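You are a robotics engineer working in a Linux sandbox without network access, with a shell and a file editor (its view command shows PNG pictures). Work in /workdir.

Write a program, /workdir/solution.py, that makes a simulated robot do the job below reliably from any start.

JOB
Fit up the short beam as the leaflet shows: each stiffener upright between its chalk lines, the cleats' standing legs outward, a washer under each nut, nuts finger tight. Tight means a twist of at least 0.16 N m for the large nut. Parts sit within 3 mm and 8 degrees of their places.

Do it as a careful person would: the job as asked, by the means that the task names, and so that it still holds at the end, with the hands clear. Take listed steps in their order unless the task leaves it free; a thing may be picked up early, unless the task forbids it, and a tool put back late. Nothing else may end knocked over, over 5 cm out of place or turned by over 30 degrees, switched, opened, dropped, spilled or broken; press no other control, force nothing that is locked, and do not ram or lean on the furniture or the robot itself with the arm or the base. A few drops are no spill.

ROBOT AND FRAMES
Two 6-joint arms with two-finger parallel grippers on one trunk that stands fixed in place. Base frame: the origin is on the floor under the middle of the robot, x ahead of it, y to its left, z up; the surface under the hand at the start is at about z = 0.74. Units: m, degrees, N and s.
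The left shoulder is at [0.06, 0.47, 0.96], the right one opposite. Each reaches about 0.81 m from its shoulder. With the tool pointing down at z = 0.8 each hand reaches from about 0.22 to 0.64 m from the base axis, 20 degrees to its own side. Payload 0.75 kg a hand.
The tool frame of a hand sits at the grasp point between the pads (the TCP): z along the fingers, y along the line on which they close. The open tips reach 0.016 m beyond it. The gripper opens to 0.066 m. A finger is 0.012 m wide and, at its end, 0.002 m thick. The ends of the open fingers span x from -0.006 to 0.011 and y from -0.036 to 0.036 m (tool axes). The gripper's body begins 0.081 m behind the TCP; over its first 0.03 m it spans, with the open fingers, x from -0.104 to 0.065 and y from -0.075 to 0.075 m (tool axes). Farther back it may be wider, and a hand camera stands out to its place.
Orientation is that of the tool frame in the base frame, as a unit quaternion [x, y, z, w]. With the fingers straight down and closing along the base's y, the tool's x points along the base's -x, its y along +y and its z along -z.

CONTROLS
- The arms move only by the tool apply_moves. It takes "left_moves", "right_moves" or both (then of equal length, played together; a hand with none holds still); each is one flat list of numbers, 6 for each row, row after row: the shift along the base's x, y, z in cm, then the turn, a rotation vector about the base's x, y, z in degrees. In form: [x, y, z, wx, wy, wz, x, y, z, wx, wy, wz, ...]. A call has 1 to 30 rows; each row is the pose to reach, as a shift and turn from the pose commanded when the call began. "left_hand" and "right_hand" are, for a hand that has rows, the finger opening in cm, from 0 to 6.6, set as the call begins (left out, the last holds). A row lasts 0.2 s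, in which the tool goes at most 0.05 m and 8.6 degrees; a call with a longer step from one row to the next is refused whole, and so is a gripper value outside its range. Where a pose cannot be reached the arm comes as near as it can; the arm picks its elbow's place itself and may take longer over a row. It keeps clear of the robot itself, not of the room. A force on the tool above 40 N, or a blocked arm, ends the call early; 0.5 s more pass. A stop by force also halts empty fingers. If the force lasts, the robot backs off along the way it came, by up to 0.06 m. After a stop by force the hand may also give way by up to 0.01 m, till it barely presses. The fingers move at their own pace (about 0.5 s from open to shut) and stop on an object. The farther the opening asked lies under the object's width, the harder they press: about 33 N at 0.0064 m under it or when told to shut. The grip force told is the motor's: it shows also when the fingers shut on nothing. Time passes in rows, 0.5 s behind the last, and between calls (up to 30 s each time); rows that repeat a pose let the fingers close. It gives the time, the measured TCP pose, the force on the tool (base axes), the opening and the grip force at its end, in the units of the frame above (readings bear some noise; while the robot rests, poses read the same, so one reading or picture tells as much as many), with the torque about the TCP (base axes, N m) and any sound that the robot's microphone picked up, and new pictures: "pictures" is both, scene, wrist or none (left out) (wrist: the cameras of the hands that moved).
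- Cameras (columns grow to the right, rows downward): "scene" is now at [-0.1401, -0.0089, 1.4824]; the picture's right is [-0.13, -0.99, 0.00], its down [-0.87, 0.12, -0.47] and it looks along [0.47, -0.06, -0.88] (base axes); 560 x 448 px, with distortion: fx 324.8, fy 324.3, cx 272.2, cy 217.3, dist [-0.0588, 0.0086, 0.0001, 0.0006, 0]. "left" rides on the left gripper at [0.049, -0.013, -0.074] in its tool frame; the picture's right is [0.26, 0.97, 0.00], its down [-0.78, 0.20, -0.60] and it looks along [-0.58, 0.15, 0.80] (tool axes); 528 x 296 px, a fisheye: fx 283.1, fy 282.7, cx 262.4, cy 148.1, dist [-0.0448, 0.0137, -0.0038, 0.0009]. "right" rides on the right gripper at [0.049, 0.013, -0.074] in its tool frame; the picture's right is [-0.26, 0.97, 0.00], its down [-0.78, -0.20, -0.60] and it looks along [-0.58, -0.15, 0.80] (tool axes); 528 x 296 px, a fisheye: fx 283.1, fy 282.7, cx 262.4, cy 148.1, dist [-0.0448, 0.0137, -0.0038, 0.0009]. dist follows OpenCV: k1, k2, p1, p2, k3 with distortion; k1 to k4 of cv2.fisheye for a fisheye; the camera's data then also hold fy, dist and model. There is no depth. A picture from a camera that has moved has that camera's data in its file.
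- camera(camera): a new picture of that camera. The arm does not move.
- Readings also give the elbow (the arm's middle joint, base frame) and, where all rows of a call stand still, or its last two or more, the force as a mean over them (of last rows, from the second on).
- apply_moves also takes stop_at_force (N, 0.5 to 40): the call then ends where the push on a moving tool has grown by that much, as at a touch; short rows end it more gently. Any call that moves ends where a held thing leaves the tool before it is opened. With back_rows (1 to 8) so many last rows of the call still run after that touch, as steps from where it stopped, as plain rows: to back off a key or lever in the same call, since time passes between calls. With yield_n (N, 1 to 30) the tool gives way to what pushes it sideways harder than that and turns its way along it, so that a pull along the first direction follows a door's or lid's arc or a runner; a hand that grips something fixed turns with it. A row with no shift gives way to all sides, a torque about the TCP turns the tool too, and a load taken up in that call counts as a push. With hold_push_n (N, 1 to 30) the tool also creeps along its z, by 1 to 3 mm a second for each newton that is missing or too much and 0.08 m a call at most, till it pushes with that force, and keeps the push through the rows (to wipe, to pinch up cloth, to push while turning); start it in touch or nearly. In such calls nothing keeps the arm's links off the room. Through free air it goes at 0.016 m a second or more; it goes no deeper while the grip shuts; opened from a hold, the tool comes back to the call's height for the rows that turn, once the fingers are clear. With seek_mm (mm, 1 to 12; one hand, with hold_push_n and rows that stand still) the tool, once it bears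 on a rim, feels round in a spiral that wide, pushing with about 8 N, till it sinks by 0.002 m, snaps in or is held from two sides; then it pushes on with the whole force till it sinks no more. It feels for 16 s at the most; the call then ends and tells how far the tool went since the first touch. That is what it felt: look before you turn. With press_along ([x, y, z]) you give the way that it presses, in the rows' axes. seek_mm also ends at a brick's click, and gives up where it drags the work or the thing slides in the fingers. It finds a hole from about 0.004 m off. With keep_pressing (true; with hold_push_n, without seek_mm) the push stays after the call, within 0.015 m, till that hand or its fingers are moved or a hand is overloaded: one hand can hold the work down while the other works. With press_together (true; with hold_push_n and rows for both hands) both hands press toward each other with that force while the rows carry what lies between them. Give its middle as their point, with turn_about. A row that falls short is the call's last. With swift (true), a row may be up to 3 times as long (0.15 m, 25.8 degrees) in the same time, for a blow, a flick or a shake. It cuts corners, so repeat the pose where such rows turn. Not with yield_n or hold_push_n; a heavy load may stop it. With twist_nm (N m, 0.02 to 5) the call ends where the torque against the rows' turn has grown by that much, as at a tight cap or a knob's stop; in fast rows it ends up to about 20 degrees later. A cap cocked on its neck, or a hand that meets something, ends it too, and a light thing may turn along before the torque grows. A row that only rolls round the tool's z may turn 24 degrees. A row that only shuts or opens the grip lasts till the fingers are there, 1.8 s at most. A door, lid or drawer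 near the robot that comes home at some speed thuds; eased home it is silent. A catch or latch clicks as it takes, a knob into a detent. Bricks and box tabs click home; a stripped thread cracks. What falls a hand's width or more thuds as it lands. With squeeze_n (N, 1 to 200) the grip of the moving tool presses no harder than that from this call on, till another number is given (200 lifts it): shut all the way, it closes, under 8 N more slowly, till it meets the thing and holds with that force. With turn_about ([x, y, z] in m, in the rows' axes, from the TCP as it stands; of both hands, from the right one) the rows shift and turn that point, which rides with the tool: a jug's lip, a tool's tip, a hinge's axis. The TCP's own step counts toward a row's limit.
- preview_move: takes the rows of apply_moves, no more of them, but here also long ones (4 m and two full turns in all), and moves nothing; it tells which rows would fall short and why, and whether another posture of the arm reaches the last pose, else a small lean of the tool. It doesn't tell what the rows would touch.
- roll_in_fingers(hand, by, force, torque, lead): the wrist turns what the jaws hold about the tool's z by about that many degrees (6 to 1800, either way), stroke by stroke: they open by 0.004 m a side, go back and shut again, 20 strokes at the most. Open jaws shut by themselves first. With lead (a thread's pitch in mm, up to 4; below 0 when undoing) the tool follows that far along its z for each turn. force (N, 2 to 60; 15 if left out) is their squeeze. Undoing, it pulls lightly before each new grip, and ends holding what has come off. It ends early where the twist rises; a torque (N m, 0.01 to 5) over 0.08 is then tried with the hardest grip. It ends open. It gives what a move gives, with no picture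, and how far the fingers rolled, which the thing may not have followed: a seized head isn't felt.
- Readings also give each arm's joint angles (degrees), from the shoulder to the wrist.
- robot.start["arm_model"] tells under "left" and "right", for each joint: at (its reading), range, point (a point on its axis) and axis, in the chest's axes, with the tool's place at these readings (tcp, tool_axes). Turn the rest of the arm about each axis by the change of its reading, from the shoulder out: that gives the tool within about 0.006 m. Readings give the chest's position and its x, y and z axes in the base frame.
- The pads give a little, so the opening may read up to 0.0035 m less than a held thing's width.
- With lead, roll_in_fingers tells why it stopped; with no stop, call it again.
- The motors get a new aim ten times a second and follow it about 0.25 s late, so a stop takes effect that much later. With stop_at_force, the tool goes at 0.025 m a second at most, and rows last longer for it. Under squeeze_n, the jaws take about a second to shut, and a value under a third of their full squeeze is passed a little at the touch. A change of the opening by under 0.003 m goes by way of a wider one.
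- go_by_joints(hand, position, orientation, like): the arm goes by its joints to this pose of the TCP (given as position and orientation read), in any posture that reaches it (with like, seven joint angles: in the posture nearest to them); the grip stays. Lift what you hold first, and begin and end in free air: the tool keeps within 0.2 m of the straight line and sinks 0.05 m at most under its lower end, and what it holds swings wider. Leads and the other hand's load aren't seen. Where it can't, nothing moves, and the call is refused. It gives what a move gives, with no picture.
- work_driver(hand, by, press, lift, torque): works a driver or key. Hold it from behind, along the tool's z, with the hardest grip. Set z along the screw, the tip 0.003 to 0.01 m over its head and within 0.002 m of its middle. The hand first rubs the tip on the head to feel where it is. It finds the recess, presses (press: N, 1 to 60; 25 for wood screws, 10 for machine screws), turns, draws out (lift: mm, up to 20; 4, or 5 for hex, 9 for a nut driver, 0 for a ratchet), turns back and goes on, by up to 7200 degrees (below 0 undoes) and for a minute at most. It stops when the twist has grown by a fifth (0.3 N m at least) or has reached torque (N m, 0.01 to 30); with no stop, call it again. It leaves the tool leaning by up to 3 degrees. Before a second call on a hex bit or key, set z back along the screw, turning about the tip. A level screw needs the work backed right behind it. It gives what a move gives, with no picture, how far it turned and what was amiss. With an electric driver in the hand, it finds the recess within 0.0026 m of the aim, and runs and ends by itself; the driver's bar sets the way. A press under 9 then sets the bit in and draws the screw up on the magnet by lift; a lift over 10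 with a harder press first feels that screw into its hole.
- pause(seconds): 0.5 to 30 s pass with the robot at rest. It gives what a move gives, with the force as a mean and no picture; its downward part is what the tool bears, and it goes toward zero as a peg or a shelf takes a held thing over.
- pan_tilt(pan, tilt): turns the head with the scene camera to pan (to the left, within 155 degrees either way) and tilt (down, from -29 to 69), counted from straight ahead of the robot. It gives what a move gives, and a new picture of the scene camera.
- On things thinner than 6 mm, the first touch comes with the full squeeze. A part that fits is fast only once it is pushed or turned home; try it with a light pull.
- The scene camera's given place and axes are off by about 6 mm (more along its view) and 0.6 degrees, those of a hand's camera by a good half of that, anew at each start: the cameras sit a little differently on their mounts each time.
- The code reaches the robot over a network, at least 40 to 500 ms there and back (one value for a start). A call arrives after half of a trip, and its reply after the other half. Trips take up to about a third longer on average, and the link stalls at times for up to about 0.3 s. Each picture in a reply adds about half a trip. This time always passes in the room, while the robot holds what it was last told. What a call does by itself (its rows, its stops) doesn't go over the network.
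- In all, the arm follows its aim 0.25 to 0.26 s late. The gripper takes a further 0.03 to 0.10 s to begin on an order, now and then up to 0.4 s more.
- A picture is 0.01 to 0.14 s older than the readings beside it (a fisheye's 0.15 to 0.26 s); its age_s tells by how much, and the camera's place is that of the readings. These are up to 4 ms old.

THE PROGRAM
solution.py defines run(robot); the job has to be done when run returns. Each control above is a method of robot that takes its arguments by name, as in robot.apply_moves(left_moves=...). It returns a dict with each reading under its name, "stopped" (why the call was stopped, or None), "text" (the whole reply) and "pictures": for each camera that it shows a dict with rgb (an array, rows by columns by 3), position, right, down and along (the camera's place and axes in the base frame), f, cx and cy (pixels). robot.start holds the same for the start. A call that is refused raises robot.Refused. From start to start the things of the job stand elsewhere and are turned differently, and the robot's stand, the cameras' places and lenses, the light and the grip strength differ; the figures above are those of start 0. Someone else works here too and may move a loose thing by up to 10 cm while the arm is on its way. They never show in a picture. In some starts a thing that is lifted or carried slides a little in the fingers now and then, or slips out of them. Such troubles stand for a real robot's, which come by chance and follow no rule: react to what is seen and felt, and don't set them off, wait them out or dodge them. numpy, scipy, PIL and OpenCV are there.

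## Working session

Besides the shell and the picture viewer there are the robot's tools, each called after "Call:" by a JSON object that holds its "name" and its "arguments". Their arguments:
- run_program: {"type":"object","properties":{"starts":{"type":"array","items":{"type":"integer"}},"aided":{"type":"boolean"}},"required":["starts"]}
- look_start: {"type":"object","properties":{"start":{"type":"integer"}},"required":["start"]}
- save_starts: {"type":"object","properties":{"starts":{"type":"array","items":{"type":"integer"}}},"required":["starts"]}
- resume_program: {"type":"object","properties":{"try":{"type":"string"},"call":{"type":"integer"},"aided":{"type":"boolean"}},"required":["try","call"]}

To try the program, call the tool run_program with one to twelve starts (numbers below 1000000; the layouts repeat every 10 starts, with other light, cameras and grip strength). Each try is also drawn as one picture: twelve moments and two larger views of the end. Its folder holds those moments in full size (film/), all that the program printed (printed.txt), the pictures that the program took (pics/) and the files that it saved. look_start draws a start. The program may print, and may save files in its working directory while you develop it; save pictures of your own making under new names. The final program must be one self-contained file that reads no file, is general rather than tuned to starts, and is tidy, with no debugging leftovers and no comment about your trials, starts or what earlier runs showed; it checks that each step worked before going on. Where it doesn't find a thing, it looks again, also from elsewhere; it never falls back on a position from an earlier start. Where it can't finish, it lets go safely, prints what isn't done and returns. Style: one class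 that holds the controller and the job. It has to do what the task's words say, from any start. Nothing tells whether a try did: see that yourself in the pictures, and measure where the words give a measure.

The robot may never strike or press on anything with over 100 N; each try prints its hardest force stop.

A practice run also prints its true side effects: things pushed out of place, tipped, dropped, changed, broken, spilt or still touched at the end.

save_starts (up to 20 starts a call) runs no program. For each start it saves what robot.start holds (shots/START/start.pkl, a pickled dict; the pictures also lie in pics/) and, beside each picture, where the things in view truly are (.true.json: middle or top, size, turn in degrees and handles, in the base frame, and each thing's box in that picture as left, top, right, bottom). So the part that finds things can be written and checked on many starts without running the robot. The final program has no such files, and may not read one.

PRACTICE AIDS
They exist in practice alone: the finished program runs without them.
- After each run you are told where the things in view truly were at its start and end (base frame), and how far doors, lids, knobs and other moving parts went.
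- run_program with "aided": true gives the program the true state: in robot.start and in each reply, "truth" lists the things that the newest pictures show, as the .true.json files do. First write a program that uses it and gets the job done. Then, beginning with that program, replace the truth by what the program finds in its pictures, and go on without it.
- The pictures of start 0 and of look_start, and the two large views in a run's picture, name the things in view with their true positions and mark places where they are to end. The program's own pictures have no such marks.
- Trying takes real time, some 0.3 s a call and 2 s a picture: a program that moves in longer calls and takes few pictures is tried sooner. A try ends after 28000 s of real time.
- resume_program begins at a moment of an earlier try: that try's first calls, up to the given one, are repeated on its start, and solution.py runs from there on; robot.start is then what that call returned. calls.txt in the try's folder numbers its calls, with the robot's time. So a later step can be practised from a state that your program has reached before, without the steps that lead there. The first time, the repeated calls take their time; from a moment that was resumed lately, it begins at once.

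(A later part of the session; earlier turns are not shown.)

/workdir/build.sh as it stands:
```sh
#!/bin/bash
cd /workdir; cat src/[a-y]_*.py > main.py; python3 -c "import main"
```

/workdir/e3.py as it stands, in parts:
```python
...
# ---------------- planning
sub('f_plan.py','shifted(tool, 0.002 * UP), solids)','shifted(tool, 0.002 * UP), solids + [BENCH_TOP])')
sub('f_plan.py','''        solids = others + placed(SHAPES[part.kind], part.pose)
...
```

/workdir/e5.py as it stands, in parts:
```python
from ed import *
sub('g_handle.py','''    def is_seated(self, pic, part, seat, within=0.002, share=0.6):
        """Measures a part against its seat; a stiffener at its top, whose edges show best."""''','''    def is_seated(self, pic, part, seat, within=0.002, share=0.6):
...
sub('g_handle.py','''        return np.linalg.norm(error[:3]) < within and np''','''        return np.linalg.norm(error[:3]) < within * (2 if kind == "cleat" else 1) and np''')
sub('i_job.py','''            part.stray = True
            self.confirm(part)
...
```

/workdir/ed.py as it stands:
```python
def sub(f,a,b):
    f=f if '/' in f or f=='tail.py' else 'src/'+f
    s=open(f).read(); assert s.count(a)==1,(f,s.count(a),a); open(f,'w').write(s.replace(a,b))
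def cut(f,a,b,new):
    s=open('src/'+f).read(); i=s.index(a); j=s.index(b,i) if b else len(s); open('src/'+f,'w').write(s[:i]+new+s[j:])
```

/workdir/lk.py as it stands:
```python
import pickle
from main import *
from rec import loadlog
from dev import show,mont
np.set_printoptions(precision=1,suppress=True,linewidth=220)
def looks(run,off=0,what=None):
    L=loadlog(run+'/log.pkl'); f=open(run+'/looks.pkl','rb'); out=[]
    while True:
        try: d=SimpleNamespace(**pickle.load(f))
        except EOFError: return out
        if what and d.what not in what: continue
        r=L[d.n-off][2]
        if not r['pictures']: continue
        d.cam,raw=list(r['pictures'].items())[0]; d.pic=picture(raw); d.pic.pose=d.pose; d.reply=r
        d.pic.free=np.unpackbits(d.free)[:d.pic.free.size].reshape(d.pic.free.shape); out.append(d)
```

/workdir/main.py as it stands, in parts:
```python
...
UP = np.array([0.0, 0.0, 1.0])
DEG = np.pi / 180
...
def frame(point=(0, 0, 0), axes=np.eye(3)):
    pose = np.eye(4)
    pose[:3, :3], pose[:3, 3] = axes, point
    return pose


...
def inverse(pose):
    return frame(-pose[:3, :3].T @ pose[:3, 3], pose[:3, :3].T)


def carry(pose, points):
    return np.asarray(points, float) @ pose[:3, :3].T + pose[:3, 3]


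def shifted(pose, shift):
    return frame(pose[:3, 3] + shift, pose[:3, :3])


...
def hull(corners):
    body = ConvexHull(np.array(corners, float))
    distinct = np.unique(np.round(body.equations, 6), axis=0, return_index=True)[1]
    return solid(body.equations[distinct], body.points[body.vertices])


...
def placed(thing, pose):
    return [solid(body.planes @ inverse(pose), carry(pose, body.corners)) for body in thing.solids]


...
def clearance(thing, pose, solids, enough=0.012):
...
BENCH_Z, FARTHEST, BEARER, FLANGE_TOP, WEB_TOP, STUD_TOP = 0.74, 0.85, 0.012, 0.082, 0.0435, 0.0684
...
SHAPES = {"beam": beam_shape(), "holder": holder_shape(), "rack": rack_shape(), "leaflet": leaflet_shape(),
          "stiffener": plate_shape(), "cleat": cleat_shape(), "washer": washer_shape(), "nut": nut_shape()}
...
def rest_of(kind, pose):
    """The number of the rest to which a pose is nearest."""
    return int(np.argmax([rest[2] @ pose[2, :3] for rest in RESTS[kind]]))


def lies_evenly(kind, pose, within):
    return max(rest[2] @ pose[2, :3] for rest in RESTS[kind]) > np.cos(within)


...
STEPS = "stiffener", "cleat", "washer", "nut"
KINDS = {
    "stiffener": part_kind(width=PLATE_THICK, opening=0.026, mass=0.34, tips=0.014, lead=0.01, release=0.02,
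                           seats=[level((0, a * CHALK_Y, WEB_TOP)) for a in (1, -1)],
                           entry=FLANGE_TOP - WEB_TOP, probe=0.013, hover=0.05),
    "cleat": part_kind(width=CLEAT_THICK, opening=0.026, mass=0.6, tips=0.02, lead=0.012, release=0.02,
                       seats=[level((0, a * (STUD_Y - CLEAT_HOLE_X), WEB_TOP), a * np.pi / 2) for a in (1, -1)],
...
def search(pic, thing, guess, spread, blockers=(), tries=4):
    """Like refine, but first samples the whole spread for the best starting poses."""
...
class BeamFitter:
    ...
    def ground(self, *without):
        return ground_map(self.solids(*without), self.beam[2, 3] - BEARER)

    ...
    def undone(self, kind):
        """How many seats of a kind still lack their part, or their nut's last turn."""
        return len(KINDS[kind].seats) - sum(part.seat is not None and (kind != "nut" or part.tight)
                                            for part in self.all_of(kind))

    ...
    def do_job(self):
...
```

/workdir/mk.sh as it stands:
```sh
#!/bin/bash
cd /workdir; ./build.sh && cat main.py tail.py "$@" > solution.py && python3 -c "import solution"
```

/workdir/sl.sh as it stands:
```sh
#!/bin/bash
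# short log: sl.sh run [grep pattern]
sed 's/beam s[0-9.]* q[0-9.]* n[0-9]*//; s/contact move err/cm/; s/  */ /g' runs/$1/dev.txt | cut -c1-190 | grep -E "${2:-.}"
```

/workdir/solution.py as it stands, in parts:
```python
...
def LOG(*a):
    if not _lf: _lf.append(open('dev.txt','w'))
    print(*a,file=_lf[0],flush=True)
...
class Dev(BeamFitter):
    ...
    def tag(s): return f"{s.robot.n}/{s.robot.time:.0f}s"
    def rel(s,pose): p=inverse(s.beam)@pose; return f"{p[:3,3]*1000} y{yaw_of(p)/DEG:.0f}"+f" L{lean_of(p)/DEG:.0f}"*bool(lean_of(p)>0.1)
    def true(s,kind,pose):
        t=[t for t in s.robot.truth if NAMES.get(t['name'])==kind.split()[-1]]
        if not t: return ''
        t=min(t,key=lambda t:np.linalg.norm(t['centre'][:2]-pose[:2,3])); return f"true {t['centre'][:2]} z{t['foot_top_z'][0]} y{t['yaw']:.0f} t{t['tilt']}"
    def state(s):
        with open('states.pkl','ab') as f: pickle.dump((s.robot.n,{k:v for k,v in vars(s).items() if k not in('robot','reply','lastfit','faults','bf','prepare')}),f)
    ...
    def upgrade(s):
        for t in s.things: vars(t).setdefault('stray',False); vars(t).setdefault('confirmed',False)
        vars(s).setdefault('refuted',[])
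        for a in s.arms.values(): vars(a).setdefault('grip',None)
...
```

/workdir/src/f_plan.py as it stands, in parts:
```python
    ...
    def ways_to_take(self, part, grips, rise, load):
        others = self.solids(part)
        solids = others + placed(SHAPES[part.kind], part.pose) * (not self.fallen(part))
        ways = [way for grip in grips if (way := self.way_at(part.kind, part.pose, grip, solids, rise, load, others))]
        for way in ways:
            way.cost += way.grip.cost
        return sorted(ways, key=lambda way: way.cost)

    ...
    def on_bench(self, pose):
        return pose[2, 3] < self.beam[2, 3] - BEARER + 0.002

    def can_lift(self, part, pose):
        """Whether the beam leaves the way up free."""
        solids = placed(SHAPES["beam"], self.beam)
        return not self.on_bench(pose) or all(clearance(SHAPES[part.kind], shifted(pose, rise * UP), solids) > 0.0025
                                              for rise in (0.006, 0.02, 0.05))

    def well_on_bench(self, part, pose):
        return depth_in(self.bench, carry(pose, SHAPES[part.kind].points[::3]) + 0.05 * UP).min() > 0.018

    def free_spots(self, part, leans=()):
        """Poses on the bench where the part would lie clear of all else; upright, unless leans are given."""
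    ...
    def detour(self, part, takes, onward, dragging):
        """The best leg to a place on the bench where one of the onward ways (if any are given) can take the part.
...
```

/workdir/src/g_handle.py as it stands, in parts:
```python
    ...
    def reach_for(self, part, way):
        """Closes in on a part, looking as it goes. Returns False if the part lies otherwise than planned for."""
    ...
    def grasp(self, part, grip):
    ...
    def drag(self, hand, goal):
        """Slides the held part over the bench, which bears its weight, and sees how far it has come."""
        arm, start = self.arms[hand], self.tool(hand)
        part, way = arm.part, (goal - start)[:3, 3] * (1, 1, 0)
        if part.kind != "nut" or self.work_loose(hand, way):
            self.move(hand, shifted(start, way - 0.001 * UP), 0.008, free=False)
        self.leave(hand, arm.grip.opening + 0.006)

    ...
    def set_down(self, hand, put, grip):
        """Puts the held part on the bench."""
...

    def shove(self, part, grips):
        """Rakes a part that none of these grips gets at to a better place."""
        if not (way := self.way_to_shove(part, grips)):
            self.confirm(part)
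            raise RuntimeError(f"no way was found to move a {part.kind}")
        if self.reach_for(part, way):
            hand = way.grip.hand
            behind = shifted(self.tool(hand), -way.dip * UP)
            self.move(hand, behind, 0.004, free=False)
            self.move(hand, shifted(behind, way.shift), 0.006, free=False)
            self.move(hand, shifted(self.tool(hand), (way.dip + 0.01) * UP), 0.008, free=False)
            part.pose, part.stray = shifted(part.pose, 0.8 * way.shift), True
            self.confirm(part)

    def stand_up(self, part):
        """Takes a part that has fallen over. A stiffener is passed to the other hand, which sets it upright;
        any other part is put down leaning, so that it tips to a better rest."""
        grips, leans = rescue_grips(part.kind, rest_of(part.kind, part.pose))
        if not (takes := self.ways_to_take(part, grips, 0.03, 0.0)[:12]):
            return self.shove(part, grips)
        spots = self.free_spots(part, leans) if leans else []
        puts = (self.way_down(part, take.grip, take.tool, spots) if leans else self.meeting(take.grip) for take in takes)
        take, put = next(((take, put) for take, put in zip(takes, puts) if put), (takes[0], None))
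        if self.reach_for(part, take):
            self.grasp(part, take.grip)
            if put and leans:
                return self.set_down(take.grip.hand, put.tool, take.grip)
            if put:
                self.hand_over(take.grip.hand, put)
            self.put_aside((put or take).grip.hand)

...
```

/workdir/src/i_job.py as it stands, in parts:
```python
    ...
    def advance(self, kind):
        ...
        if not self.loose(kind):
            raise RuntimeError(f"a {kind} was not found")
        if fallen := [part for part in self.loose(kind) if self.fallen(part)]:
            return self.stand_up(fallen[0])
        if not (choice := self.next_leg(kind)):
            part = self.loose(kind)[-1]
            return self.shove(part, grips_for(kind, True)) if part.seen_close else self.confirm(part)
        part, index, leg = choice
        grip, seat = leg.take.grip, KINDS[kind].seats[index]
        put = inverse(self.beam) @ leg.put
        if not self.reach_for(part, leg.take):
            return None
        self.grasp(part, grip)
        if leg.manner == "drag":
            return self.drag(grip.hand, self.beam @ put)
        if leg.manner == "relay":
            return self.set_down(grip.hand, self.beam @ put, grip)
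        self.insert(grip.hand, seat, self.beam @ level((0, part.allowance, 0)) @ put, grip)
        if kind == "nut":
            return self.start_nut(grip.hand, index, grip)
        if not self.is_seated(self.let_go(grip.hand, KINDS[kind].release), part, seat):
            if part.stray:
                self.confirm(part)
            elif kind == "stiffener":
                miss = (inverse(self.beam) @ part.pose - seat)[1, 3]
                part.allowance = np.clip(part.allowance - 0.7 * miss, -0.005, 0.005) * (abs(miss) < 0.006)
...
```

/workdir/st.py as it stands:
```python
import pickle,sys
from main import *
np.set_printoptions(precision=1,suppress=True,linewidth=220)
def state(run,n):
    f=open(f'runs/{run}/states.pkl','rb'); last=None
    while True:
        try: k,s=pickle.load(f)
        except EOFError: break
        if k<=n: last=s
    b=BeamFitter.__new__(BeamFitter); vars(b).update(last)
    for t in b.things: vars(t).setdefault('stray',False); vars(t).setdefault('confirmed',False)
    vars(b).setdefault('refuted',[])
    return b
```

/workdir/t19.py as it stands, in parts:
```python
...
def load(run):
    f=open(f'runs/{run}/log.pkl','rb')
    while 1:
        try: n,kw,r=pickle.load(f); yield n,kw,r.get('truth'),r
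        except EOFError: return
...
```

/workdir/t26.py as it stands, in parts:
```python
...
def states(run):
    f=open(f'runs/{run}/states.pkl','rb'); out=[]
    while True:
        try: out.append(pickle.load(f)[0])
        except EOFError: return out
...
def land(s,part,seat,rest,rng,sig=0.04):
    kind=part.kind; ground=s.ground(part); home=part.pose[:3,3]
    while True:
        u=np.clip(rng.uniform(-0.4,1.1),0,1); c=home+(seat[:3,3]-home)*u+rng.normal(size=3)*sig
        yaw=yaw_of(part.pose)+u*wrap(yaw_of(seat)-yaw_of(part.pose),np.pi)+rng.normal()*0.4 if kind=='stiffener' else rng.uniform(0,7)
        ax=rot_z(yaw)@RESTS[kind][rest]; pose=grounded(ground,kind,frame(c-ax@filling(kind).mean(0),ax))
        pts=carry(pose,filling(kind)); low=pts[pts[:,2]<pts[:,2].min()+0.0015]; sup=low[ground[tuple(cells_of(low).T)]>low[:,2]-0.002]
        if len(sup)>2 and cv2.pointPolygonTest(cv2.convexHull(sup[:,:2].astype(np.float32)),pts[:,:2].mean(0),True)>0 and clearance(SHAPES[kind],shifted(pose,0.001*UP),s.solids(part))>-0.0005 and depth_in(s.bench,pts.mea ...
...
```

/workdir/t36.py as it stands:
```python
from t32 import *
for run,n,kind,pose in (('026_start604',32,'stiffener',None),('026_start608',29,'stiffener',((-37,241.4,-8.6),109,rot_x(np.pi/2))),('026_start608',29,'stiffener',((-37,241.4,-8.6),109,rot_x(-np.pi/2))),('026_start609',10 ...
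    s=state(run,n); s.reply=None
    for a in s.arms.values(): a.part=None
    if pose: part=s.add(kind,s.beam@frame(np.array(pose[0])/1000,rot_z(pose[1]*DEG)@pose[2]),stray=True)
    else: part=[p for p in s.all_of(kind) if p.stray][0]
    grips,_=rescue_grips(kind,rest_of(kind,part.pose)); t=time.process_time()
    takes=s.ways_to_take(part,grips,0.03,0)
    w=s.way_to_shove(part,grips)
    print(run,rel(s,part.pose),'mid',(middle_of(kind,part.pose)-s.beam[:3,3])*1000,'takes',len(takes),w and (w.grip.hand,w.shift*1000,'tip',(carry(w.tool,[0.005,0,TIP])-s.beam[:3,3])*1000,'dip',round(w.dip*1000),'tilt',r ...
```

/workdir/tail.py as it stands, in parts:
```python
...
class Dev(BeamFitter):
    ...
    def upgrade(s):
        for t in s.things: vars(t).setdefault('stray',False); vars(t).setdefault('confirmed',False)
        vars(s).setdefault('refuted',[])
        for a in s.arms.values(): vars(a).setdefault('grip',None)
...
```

```bash
cd /workdir && python3 - <<'E'
from ed import *
cut('f_plan.py','''        solids = placed(SHAPES["beam"], self.beam)
        return not self.on_bench(pose) or all(''','''    def well_on_bench''','''        thing, solids = SHAPES[part.kind], placed(SHAPES["beam"], self.beam)
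        lowest = min(carry(pose, thing.points), key=lambda point: point[2])
        if not self.on_bench(frame(lowest)) or not lies_evenly(part.kind, pose, 8 * DEG):
            return True
        return all(clearance(thing, shifted(pose, rise * UP), solids) > 0.0025 for rise in (0.006, 0.02, 0.05))

''')
cut('g_handle.py','''        if not (takes := self.ways_to_take(part, grips, 0.03, 0.0)[:12]):''','''        spots = self.free_spots(part, leans) if leans else []''','''        takes = self.ways_to_take(part, grips, 0.03, 0.0)[:12]
        if not takes or not self.can_lift(part, part.pose):
            leg = takes and self.detour(part, takes, [], True)
            return self.take_along(part, leg) if leg else self.shove(part, grips)
''')
sub('g_handle.py','''    def shove(self, part, grips):''','''    def take_along(self, part, leg):
        """Drags or carries a part to another place on the bench."""
        grip, put = leg.take.grip, inverse(self.beam) @ leg.put
        if self.reach_for(part, leg.take):
            self.grasp(part, grip)
            if leg.manner == "drag":
                self.drag(grip.hand, self.beam @ put)
            else:
                self.set_down(grip.hand, self.beam @ put, grip)

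    def shove(self, part, grips):''')
sub('i_job.py','''        grip, seat = leg.take.grip, KINDS[kind].seats[index]
        put = inverse(self.beam) @ leg.put
        if not self.reach_for(part, leg.take):
            return None
        self.grasp(part, grip)
        if leg.manner == "drag":
            return self.drag(grip.hand, self.beam @ put)
        if leg.manner == "relay":
            return self.set_down(grip.hand, self.beam @ put, grip)
''','''        if leg.manner != "seat":
            return self.take_along(part, leg)
        grip, seat, put = leg.take.grip, KINDS[kind].seats[index], inverse(self.beam) @ leg.put
        if not self.reach_for(part, leg.take):
            return None
        self.grasp(part, grip)
''')
sub('f_plan.py','''        lowest = min(carry(pose, thing.points), key=lambda point: point[2])
        if not self.on_bench(frame(lowest)) or not''','''        lowest = carry(pose, thing.points)[:, 2].min()
        if not self.on_bench(frame(lowest * UP)) or not''')
sub('./tail.py',"vars(t).setdefault('confirmed',False)","vars(t).setdefault('confirmed',False); vars(t).setdefault('allowance',0.0)")
sub('./t26.py',"low[ground[tuple","low[ground[0][tuple")
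E
./build.sh; sed -i 's/    w=s.way_to_shove(part,grips)/    w=s.way_to_shove(part,grips); leg=takes and not s.can_lift(part,part.pose) and s.detour(part,takes,[],True); print("  lift",s.can_lift(part,part.pose),"drag",leg and (leg.put-leg.take.tool)[:3,3]*1000)/' t36.py; OMP_NUM_THREADS=1 python3 t36.py | head -6; for r in 026_start604 026_start608 026_start609 026_start603 026_start505 026_start502 025_start56; do python3 resume.py runs/$r | cut -c1-330; done
```

```text
  lift False drag []
026_start604 [-35.5 210.   -9. ] y157 L90 mid [-28.  228.1  -8.9] takes 0 ('left', array([11.6, 27.7,  0. ]), 'tip', array([-85.6, 213.6,   0.3]), 'dip', 12, 'tilt', 24, 'head', -91, np.float64(4.2)) 5s
  lift False drag [-60.  103.9   0. ]
026_start608 [-37.  241.4  -8.6] y109 L90 mid [-19.  247.8  -8.4] takes 3 ('left', array([ 5.7, 29.5,  0. ]), 'tip', array([-39.4, 221.9,   0.7]), 'dip', 12, 'tilt', 24, 'head', -56, np.float64(5.6)) 5s
  lift False drag None
026_start608 [-37.  241.4  -8.6] y109 L90 mid [-56.1 234.9  -8.4] takes 6 ('left', array([11.3, 58.9,  0. ]), 'tip', array([-89.9, 235. ,   0.7]), 'dip', 12, 'tilt', 12, 'head', -26, np.float64(5.8)) 2s
[(17, 0), (27, 0), (32, 0), (42, 0), (50, 0), (60, 0), (70, 0), (78, 0), (87, 0), (94, 0), (97, 0), (105, 0), (112, 0), (115, 0), (124, 0)]
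[(17, 0), (28, 0)]
[(17, 0), (29, 0), (33, 0), (35, 0), (47, 1), (73, 1), (92, 2), (102, 2), (111, 2), (111, 2), (149, 2), (161, 2), (161, 2)]
[(17, 0), (28, 0), (33, 0), (52, 1), (80, 1), (85, 1), (96, 1), (110, 1), (121, 1)]
[(17, 0), (25, 0), (32, 0), (48, 1), (68, 2), (86, 3), (104, 4), (115, 4), (119, 4), (121, 4), (137, 5), (151, 5)]
[(17, 0), (41, 1), (62, 2), (79, 3), (100, 4), (111, 4), (114, 4), (128, 5), (139, 5), (152, 5), (165, 6), (187, 7), (199, 7), (204, 7), (216, 8), (228, 8), (232, 8), (252, 9), (253, 9), (256, 9), (266, 9), (270, 9), (285, 10), (286, 10), (287, 10), (296, 10)]
[(17, 0), (32, 0), (56, 1), (74, 2), (85, 2), (96, 2), (114, 3), (132, 4), (145, 4), (159, 5), (172, 6), (190, 7), (207, 8), (209, 8), (223, 9), (369, 9), (371, 9), (382, 10), (414, 10), (439, 10), (764, 10), (767, 10), (780, 11), (925, 11), (926, 11), (940, 12)]
```

```bash
cd /workdir && cat > resumes.py <<'E'
"""resumes.py run:call:kind:undone ...: builds solution.py to go on from several states (by start number), till so many of a kind are undone."""
import sys,pickle,base64,zlib,os
from main import *
S={}
for a in sys.argv[1:]:
    run,n,kind,k=a.split(':'); f=open(f'runs/{run}/states.pkl','rb')
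    while True:
        m,s=pickle.load(f)
        if m==int(n): break
    S[int(run.split('start')[1])]=(int(n),s,kind,int(k))
open('extra.py','w').write(f'''
STATE={base64.b64encode(zlib.compress(pickle.dumps(S)))!r}
class Res(Dev):
    def advance(s,kind):
        if s.undone(s.goal[0])<=s.goal[1]: LOG('GOAL'); raise SystemExit
        return super().advance(kind)
    def stand_up(s,part):
        LOG(s.tag(),'STANDUP',part.kind,rest_of(part.kind,part.pose),s.rel(part.pose),s.true(part.kind,part.pose)); return super().stand_up(part)
def run(robot):
    import base64,zlib,re
    n,state,*goal=pickle.loads(zlib.decompress(base64.b64decode(STATE)))[int(re.search(r'start(\\d+)',os.getcwd()).group(1))]
    s=Res(robot); vars(s).update({{k:v for k,v in state.items() if k not in('drops','rng','last')}}); s.robot.n=n; s.goal=goal; s.upgrade()
    s.bench=hull(np.minimum(s.bench.corners,(FARTHEST,9,9)))
    s.prepare=lambda: None
    try: s.do_job()
    except SystemExit: pass
    except Exception: LOG(traceback.format_exc()); raise
    finally: LOG(s.tag(),'END',{{k:s.undone(k) for k in STEPS}})
''')
os.system('./mk.sh extra.py')
E
python3 resumes.py 026_start604:32:stiffener:1 026_start608:28:stiffener:1 026_start609:102:cleat:1 026_start603:80:stiffener:0 026_start505:151:washer:2 026_start502:296:nut:9
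```

```text
(no output)
```

Call:
{"name": "resume_program", "arguments": {"try": "026_start604", "call": 32, "aided": true}}

```text
start 604: the program ran to its end; ended at 396 s after 97 calls; force stops 0; side effects: none; picture: runs/027_start604/film.png
truly, at the start (base frame, m): stiffener plate middle [0.4, 0.345, 0.762], turned -90.0 degrees; end cleat middle [0.637, 0.306, 0.765], turned -43.0 degrees; stiffener plate middle [0.4, -0.345, 0.762], turned -90.0 degrees; end cleat middle [0.605, -0.297, 0.765], turned 125.0 degrees; thick washer middle [0.37, 0.186, 0.758], turned -90.0 degrees; thick washer middle [0.37, 0.132, 0.758], turned -90.0 degrees; thick washer middle [0.37, 0.078, 0.758], turned -90.0 degrees; thick washer middle [0.37, 0.024, 0.758], turned -90.0 degrees; large nut middle [0.447, 0.019, 0.746], turned -14.0 degrees; large nut middle [0.359, -0.055, 0.746], turned 44.0 degrees; large nut middle [0.437, -0.167, 0.746], turned 52.0 degrees; large nut middle [0.47, -0.298, 0.746], turned 29.0 degrees
truly, at the end (base frame, m): stiffener plate middle [0.545, 0.045, 0.814], turned -180.0 degrees; end cleat middle [0.637, 0.306, 0.765], turned -43.0 degrees; stiffener plate middle [0.4, -0.345, 0.762], turned -90.0 degrees; end cleat middle [0.605, -0.297, 0.765], turned 125.0 degrees; thick washer middle [0.37, 0.186, 0.758], turned -90.0 degrees; thick washer middle [0.37, 0.132, 0.758], turned -90.0 degrees; thick washer middle [0.37, 0.078, 0.758], turned -90.0 degrees; thick washer middle [0.37, 0.024, 0.758], turned -90.0 degrees; large nut middle [0.447, 0.019, 0.746], turned -14.0 degrees; large nut middle [0.359, -0.055, 0.746], turned 44.0 degrees; large nut middle [0.437, -0.167, 0.746], turned 52.0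 degrees; large nut middle [0.47, -0.298, 0.746], turned 29.0 degrees; beam leaflet middle [0.808, -0.045, 0.873], turned -94.0 degrees
Trouble: the left arm's move ended early: stopped in row 9 (left hand): the held thing left the tool; the commanded pose is now the measured one
Trouble: the right arm's move ended early: stopped in row 1 (right hand): the held thing left the tool; the commanded pose is now the measured one
```

Call:
{"name": "resume_program", "arguments": {"try": "026_start609", "call": 102, "aided": true}}

```text
start 609: the program ran to its end; ended at 471 s after 50 calls; force stops 0; side effects: none; picture: runs/028_start609/film.png
truly, at the start (base frame, m): stiffener plate middle [0.35, 0.395, 0.762], turned -90.0 degrees; end cleat middle [0.627, 0.36, 0.765], turned 97.0 degrees; stiffener plate middle [0.35, -0.295, 0.762], turned -90.0 degrees; end cleat middle [0.459, -0.188, 0.765], turned 5.0 degrees; thick washer middle [0.32, 0.236, 0.758], turned -90.0 degrees; thick washer middle [0.32, 0.182, 0.758], turned -90.0 degrees; thick washer middle [0.32, 0.128, 0.758], turned -90.0 degrees; thick washer middle [0.32, 0.074, 0.758], turned -90.0 degrees; large nut middle [0.344, 0.014, 0.746], turned 169.0 degrees; large nut middle [0.381, 0.081, 0.746], turned 11.0 degrees; large nut middle [0.374, -0.167, 0.746], turned 6.0 degrees; large nut middle [0.27, -0.122, 0.746], turned 82.0 degrees; beam leaflet middle [0.74, 0.06, 0.873], turned -77.0 degrees
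truly, at the end (base frame, m): stiffener plate middle [0.495, 0.095, 0.814], turned 0.0 degrees; end cleat middle [0.496, 0.213, 0.82], turned 90.0 degrees; stiffener plate middle [0.495, 0.004, 0.814], turned 180.0 degrees; end cleat middle [0.459, -0.188, 0.765], turned 5.0 degrees; thick washer middle [0.32, 0.236, 0.758], turned -90.0 degrees; thick washer middle [0.32, 0.182, 0.758], turned -90.0 degrees; thick washer middle [0.32, 0.128, 0.758], turned -90.0 degrees; thick washer middle [0.32, 0.074, 0.758], turned -90.0 degrees; large nut middle [0.344, 0.014, 0.746], turned 169.0 degrees; large nut middle [0.381, 0.081, 0.746], turned 11.0 degrees; large nut middle [0.374, -0.167, 0.746], turned 6.0 degrees; large nut middle [0.27, -0.122, 0.746], turned 82.0 degrees; beam leaflet middle [0.74, 0.06, 0.873], turned -77.0 degrees
```

Call:
{"name": "resume_program", "arguments": {"try": "026_start603", "call": 80, "aided": true}}

```text
start 603: the program ran to its end; ended at 257 s after 25 calls; force stops 0; side effects: none; picture: runs/029_start603/film.png
truly, at the start (base frame, m): stiffener plate middle [0.3, 0.295, 0.762], turned -90.0 degrees; end cleat middle [0.449, 0.306, 0.765], turned -14.0 degrees; stiffener plate middle [0.3, -0.395, 0.762], turned -90.0 degrees; end cleat middle [0.408, -0.35, 0.765], turned -76.0 degrees; thick washer middle [0.27, 0.136, 0.758], turned -90.0 degrees; thick washer middle [0.27, 0.082, 0.758], turned -90.0 degrees; thick washer middle [0.27, 0.028, 0.758], turned -90.0 degrees; thick washer middle [0.27, -0.026, 0.758], turned -90.0 degrees; large nut middle [0.308, -0.089, 0.746], turned -19.0 degrees; large nut middle [0.267, -0.15, 0.746], turned -5.0 degrees; large nut middle [0.352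, -0.259, 0.746], turned 3.0 degrees; large nut middle [0.266, -0.24, 0.746], turned 26.0 degrees; beam leaflet middle [0.665, -0.001, 0.873], turned -89.0 degrees
truly, at the end (base frame, m): stiffener plate middle [0.445, -0.004, 0.814], turned 0.0 degrees; end cleat middle [0.449, 0.306, 0.765], turned -14.0 degrees; stiffener plate middle [0.445, -0.095, 0.814], turned -180.0 degrees; end cleat middle [0.408, -0.35, 0.765], turned -76.0 degrees; thick washer middle [0.27, 0.136, 0.758], turned -90.0 degrees; thick washer middle [0.27, 0.082, 0.758], turned -90.0 degrees; thick washer middle [0.27, 0.028, 0.758], turned -90.0 degrees; thick washer middle [0.27, -0.026, 0.758], turned -90.0 degrees; large nut middle [0.308, -0.089, 0.746], turned -19.0 degrees; large nut middle [0.267, -0.15, 0.746], turned -5.0 degrees; large nut middle [0.352, -0.259, 0.746], turned 3.0 degrees; large nut middle [0.266, -0.24, 0.746], turned 26.0 degrees; beam leaflet middle [0.665, -0.001, 0.873], turned -89.0 degrees
Trouble: the hand did not get to the stiffener
Trouble: the stiffener is not on its seat
```

```bash
cd /workdir; for r in 027_start604 028_start609; do echo == $r; ./sl.sh $r | grep -v -E 'held \[| see ' | cut -c1-150 | head -48; done; ./sl.sh 029_start603 | cut -c1-130 | grep -v PLAN
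```

```text
== 027_start604
32/96s STANDUP stiffener 1 [-35.5 210. -9. ] y157 L90 true [0.516, 0.228] z0.74 y-23 t90
32/96s SHOVE stiffener [-35.5 210. -9. ] y157 L90 (array([11.6, 27.7, 0. ]), 'left', np.float64(24.000000000000014))
36/110s cm [ 0.1 -0.3 2.5] F [-6.8, 5.0, 6.9] None
37/111s cm [-1.7 -4.2 2.6] F [-3.7, -1.1, 3.9] None
38/113s cm [1.3 0.6 1.6] F [0.9, -0.5, -3.1] None
40/121s CONFIRM stiffener [-25.9 232.6 -8.4] y157 L90 -> True [-31.4 221.9 -9. ] y148 L90 true [0.523, 0.238] z0.74 y-32 t90 11s
40/121s STANDUP stiffener 1 [-31.4 221.9 -9. ] y148 L90 true [0.523, 0.238] z0.74 y-32 t90
40/121s SHOVE stiffener [-31.4 221.9 -9. ] y148 L90 (array([15.8, 25.5, 0. ]), 'left', np.float64(24.000000000000014))
45/144s cm [ 0.6 -0.4 3. ] F [-10.1, 5.9, 9.8] None
46/146s cm [-0.5 -5. 3.2] F [-5.4, -0.3, 5.0] None
47/148s cm [1.6 0.5 0.4] F [1.8, -1.1, -2.7] None
49/156s CONFIRM stiffener [-19.6 243.3 -9.4] y148 L90 -> True [-19.5 237.7 -9.1] y148 L90 true [0.535, 0.254] z0.74 y-32 t90 9s
49/156s STANDUP stiffener 1 [-19.5 237.7 -9.1] y148 L90 true [0.535, 0.254] z0.74 y-32 t90
53/175s grasp w 0.0377 27.2 off [1.7 0.1 0.2]
53/175s PUTASIDE left
55/182s cm [ 0.2 0.1 -0.3] F [-4.2, 1.3, -1.7] [-49. 249.1 -2.4] y120 L90
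56/184s cm [ 0.6 -0. 1.9] F [-4.3, 1.7, 0.3] [-48.5 248.9 -8.2] y120 L90
61/197s CONFIRM stiffener [-48.5 248.9 -12. ] y120 -> True [-49.7 247.4 -8.9] y120 L90 true [0.512, 0.257] z0.74 y-60 t90 8s
61/197s STANDUP stiffener 1 [-49.7 247.4 -8.9] y120 L90 true [0.512, 0.257] z0.74 y-60 t90
65/215s grasp w 0.0376 28.0 off [ 0.8 0.9 -0. ]
66/217s cm [ 0.6 -1.8 1.1] F [4.9, -1.7, -3.4] [-79.3 298.1 -9.1] y120 L90
71/229s CONFIRM stiffener [-79.3 298.1 -12. ] y120 -> True [-80.4 298.2 -8.9] y120 L90 true [0.48, 0.307] z0.74 y-60 t90 10s
71/229s STANDUP stiffener 1 [-80.4 298.2 -8.9] y120 L90 true [0.48, 0.307] z0.74 y-60 t90
77/250s grasp w 0.0376 27.0 off [0.4 1.2 0.1]
77/250s HANDOVER left
 !78 stopped in row 9 (left hand): the held thing left the tool; the commanded pose is now the measured one
PRINT Trouble: the left arm's move ended early: stopped in row 9 (left hand): the held thing left the tool; the commanded pose is now the measured one
83/260s notice stiffener [('stiffener', '[-87.1 294.7 -8.9] y115 L90')]
85/271s CONFIRM stiffener [-87.1 294.7 -8.9] y115 L90 -> True [-87.3 294.6 -10.3] y115 L90 true [0.475, 0.302] z0.74 y-65 t90 9s
85/271s STANDUP stiffener 1 [-87.3 294.6 -10.3] y115 L90 true [0.475, 0.302] z0.74 y-65 t90
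89/290s grasp w 0.0378 27.1 off [ 0.2 0.9 -0.1]
89/290s HANDOVER left
94/308s cm [-2.2 -1. -1.1] F [-1.4, -4.0, -0.1] None
99/319s PUTASIDE right
 !101 stopped in row 1 (right hand): the held thing left the tool; the commanded pose is now the measured one
PRINT Trouble: the right arm's move ended early: stopped in row 1 (right hand): the held thing left the tool; the commanded pose is now the measured o
106/332s notice stiffener [('stiffener', '[-212.3 -53.1 -12.2] y88')]
108/343s CONFIRM stiffener [-212.3 -53.1 -12.2] y88 -> True [-212.3 -53.2 -12.8] y88 true [0.333, -0.053] z0.74 y88 t0 9s
108/343s PLAN stiffener [-212.3 -53.2 -12.8] y88 -> 0 seat left c1.3 t43 h-92>0 0s
115/370s grasp w 0.0077 26.7 off [ 0.2 -0.5 -0.4]
122/384s cm [-0.5 -0.9 2.4] F [1.1, -0.1, -1.1] [-0.9 44. 71.3] y-18
123/385s cm [-0.5 -0.9 0.7] F [1.8, -0.8, -1.1] [-1. 44.1 48.2] y-18
124/387s cm [-0.2 -0.7 3.1] F [-1.5, 1.6, 1.6] [-0.5 44.2 43.6] y-18
126/391s cm [ 0.4 -0.5 1.4] F [-4.7, 6.0, -1.2] [ 1.7 44.3 43.8] y0
129/395s seated True [-0.1 44.7 43.6] y0 lean0.0 true [0.545, 0.045] z0.795 y-180 t0
GOAL
129/395s END {'stiffener': 1, 'cleat': 2, 'washer': 4, 'nut': 4}
== 028_start609
103/276s seated False [ 0. 162.5 43.5] y90 lean0.0 true [0.62, 0.52] z0.703 y-113 t147
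103/276s seated False [ 0. -162.5 43.5] y-90 lean0.0 true [0.459, -0.188] z0.74 y5 t0
103/276s notice cleat [('cleat', '[132.3 483.7 13.2] y-114 L147')]
105/290s CONFIRM cleat [132.3 483.7 13.2] y-114 L147 -> True [131.3 482. 13.1] y-113 L147 true [0.62, 0.52] z0.703 y-113 t147 26s
105/290s STANDUP cleat 2 [131.3 482. 13.1] y-113 L147 true [0.62, 0.52] z0.703 y-113 t147
105/290s SHOVE cleat [131.3 482. 13.1] y-113 L147 (array([-55.3, 23.4, 0. ]), 'left', np.float64(24.000000000000014))
109/324s cm [ 0.3 -0. 0.6] F [2.3, 0.6, 1.7] None
110/328s cm [ 2.1 -2.2 3.9] F [7.3, -0.5, -1.3] None
111/329s cm [0.2 0.3 0.5] F [-0.2, -0.2, -2.7] None
113/336s CONFIRM cleat [ 87.3 501.1 13.1] y-113 L147 -> True [ 89.9 500.1 13.1] y-115 L148 true [0.578, 0.538] z0.703 y-115 t147 18s
113/336s STANDUP cleat 2 [ 89.9 500.1 13.1] y-115 L148 true [0.578, 0.538] z0.703 y-115 t147
117/364s grasp w 0.0434 33.3 off [-0.6 -0.6 -0.1]
119/372s cm [ 2.5 -6.7 -1.3] F [1.6, -1.5, -4.9] [ 21.6 443.6 51.4] y-98 L105
120/373s cm [ 3.2 -6.1 -0.2] F [1.9, -1.7, -5.2] [ 22.8 444.1 44.5] y-95 L105
125/387s CONFIRM cleat [ 22.8 444. -12. ] y-95 -> True [ 31.7 433.6 25.8] y-97 L90 true [0.525, 0.509] z0.74 y92 t90 22s
125/387s STANDUP cleat 1 [ 31.7 433.6 25.8] y-97 L90 true [0.525, 0.509] z0.74 y92 t90
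130/419s grasp w 0.006 32.5 off [0.2 0.5 0. ]
132/425s cm [-0.4 -1.3 -2.4] F [-4.8, 1.4, -3.4] [ 21.9 446.8 13. ] y90 L36
133/426s cm [ 0.1 -0.9 2.8] F [-5.9, 0.6, 2.5] [ 22.4 447.3 10.2] y90 L35
138/437s CONFIRM cleat [ 22.4 447.3 -12. ] y90 -> True [ 22.7 431.9 -11.8] y90 true [0.517, 0.482] z0.74 y91 t0 10s
138/437s PLAN cleat [ 22.7 431.9 -11.8] y90 -> 0 seat left c0.1 t10 h1>0 0s
142/454s grasp w 0.0057 33.4 off [ 0.1 -0.1 0. ]
147/465s cm [ 0.9 -0.3 0.2] F [0.9, -1.5, -2.5] [ 0.6 162.2 58.5] y90
148/466s cm [ 1.2 -0.7 0.2] F [0.8, -0.8, -3.4] [ 0.9 161.9 47.6] y90
149/468s cm [ 1.6 -0.9 2.4] F [0.5, -0.2, 0.6] [ 1.8 161.5 45. ] y90
152/471s seated True [ 0.4 163.1 44.4] y90 lean0.0 true [0.496, 0.213] z0.795 y90 t0
GOAL
152/471s END {'stiffener': 0, 'cleat': 1, 'washer': 4, 'nut': 4}
81/219s see True s0.85 q0.73 n117 [ 0.5 -42.4 44.6] y0 moved [0.6 0. 1. ] true [0.446, -0.092] z0.795 y-180 t0
PRINT Trouble: the hand did not get to the stiffener
86/227s see True s0.93 q0.77 n102 [ -0.2 -42.4 43.7] y0 moved [-0.8 -0. -0.9] true [0.446, -0.092] z0.795 y-180 t0
87/229s see True s0.76 q0.65 n118 [ 0.4 -42.5 44.6] y0 moved [ 0.7 -0.1 0.9] true [0.446, -0.092] z0.795 y-180 t0
91/235s grasp w 0.0078 32.8 off [-0.7 0.2 -0.5]
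92/236s cm [ 0.4 0.4 -2.2] F [1.5, 4.1, -1.2] [ 0. -44.6 45.3] y0
93/237s cm [0.4 0.9 2.6] F [4.5, 5.2, -0.6] [ 0.2 -44. 45.1] y-0
96/242s seated False [ -0.1 -41. 43.6] y-1 lean0.0 true [0.446, -0.091] z0.795 y179 t0
PRINT Trouble: the stiffener is not on its seat
97/245s see True s0.84 q0.65 n117 [ 0.1 -41. 43.5] y-1 moved [ 0.2 -0. -0.1] true [0.446, -0.091] z0.795 y179 t0
100/250s grasp w 0.0077 33.4 off [-0.3 -0.4 -0.6]
101/251s cm [ 0. 0.9 -0.8] F [5.4, 5.3, -4.5] [ -0.3 -46.9 46.7] y-0
102/252s cm [0. 0.4 2.5] F [4.7, 5.2, -4.0] [ -0.3 -47.3 45. ] y-0
105/256s seated True [ 0.1 -44.5 44.7] y-0 lean0.0 true [0.445, -0.095] z0.795 y-180 t0
GOAL
105/256s END {'stiffener': 0, 'cleat': 2, 'washer': 4, 'nut': 4}
```

```bash
cd /workdir && cat t28.py; OMP_NUM_THREADS=1 python3 t28.py 026_start603 80 90; grep -c "did not get" runs/02[4-9]*/dev.txt | grep -v ':0'; ./sl.sh 026_start604 | grep -B5 "did not get" | cut -c1-150
```

```text
from lk import *
from st import state
import sys
run,a,b=sys.argv[1],int(sys.argv[2]),int(sys.argv[3])
L=loadlog('runs/'+run+'/log.pkl'); s=state(run,b)
for n in range(a,b):
    name,kw,r=L[n]; h='left' if 'left_moves' in kw or kw.get('hand')=='left' else 'right'
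    s.reply=r; t=s.tool(h); rel=inverse(s.beam)@t
    tr=[x for x in r.get('truth',[]) if x['name']=='large nut']; tr=tr and min(tr,key=lambda x:np.linalg.norm(x['centre'][:2]-t[:2,3]))
    print(n,name[:5],len(kw.get(h+'_moves',[]))//6,kw.get(h+'_hand',''),carry(rel,(0.005,0,TIP))*1000,f"h{heading_of(t)/DEG:.0f}",'w',r[h+'_grip_width'],r[h+'_force'],tr and (tr['foot_top_z'][0],tr['yaw'],tr['tilt']),(r['stopped'] or '')[:30])
80 apply 7  [  5.  -37.6 109.3] h-0 w 0.0197 [-0.4, -0.5, -2.2] (0.74, -19.0, 0) 
81 apply 10 2.6 [ -6.3 -42.5  95. ] h-0 w 0.0259 [0.1, 0.7, 1.6] (0.74, -19.0, 0) 
82 apply 3  [ -2.7 -44.   71.1] h-0 w 0.0259 [1.5, 1.8, 1.7] (0.74, -19.0, 0) 
83 apply 5  [ -4.1 -42.9  58. ] h-0 w 0.0259 [0.6, 1.7, 1.2] (0.74, -19.0, 0) 
84 apply 3  [ -4.9 -41.8  62.6] h-0 w 0.0259 [5.6, 4.2, -1.5] (0.74, -19.0, 0) 
85 apply 2  [ -4.5 -41.3  62.3] h-0 w 0.0259 [4.3, 4.3, -0.5] (0.74, -19.0, 0) 
86 apply 9 2.6 [ -2.5 -39.8 136.2] h-0 w 0.0259 [-1.4, 0.4, -2.6] (0.74, -19.0, 0) 
87 apply 5 2.6 [ -5.4 -42.   93.6] h-0 w 0.0259 [0.3, 0.6, 0.2] (0.74, -19.0, 0) 
88 apply 3  [ -5.4 -41.8  70.9] h-0 w 0.0259 [1.7, 0.5, 2.2] (0.74, -19.0, 0) 
89 apply 4  [ -5.1 -41.7  59.2] h-0 w 0.0259 [0.6, 1.3, 0.9] (0.74, -19.0, 0) 
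runs/026_start500/dev.txt:1
runs/026_start603/dev.txt:1
runs/026_start604/dev.txt:2
runs/029_start603/dev.txt:1
87/286s see False nofit [-35.7 244.9 -11.2] y157 L88 moved [0. 0. 0.] true [0.518, 0.247] z0.74 y-22 t90
87/286s CONFIRM stiffener [-35.7 244.9 -11.2] y157 L88 -> True [-33.6 229.4 -8.4] y157 L96 true [0.518, 0.247] z0.74 y-22 t90 12s
87/286s STANDUP stiffener 1 [-33.6 229.4 -8.4] y157 L96 true [0.518, 0.247] z0.74 y-22 t90
87/286s SHOVE stiffener [-33.6 229.4 -8.4] y157 L96 (array([-15., 26., 0.]), 'left', np.float64(11.999999999999998))
88/301s see True nofit [-33.5 229.6 -8.9] y158 L90 moved [ 0.1 0.2 -0.6] true [0.518, 0.247] z0.74 y-22 t90
PRINT Trouble: the hand did not get to the stiffener
--
105/350s see False nofit [-42.9 247.5 -8.7] y157 L90 moved [0. 0. 0.] true [0.518, 0.247] z0.74 y-23 t90
105/350s CONFIRM stiffener [-42.9 247.5 -8.7] y157 L90 -> True [-33.2 229.3 -8.6] y157 L96 true [0.518, 0.247] z0.74 y-23 t90 11s
105/350s STANDUP stiffener 1 [-33.2 229.3 -8.6] y157 L96 true [0.518, 0.247] z0.74 y-23 t90
105/350s SHOVE stiffener [-33.2 229.3 -8.6] y157 L96 (array([-15., 26., 0.]), 'left', np.float64(11.999999999999998))
106/365s see True nofit [-33.1 229.6 -8.9] y157 L90 moved [ 0.1 0.3 -0.3] true [0.518, 0.247] z0.74 y-23 t90
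PRINT Trouble: the hand did not get to the stiffener
```

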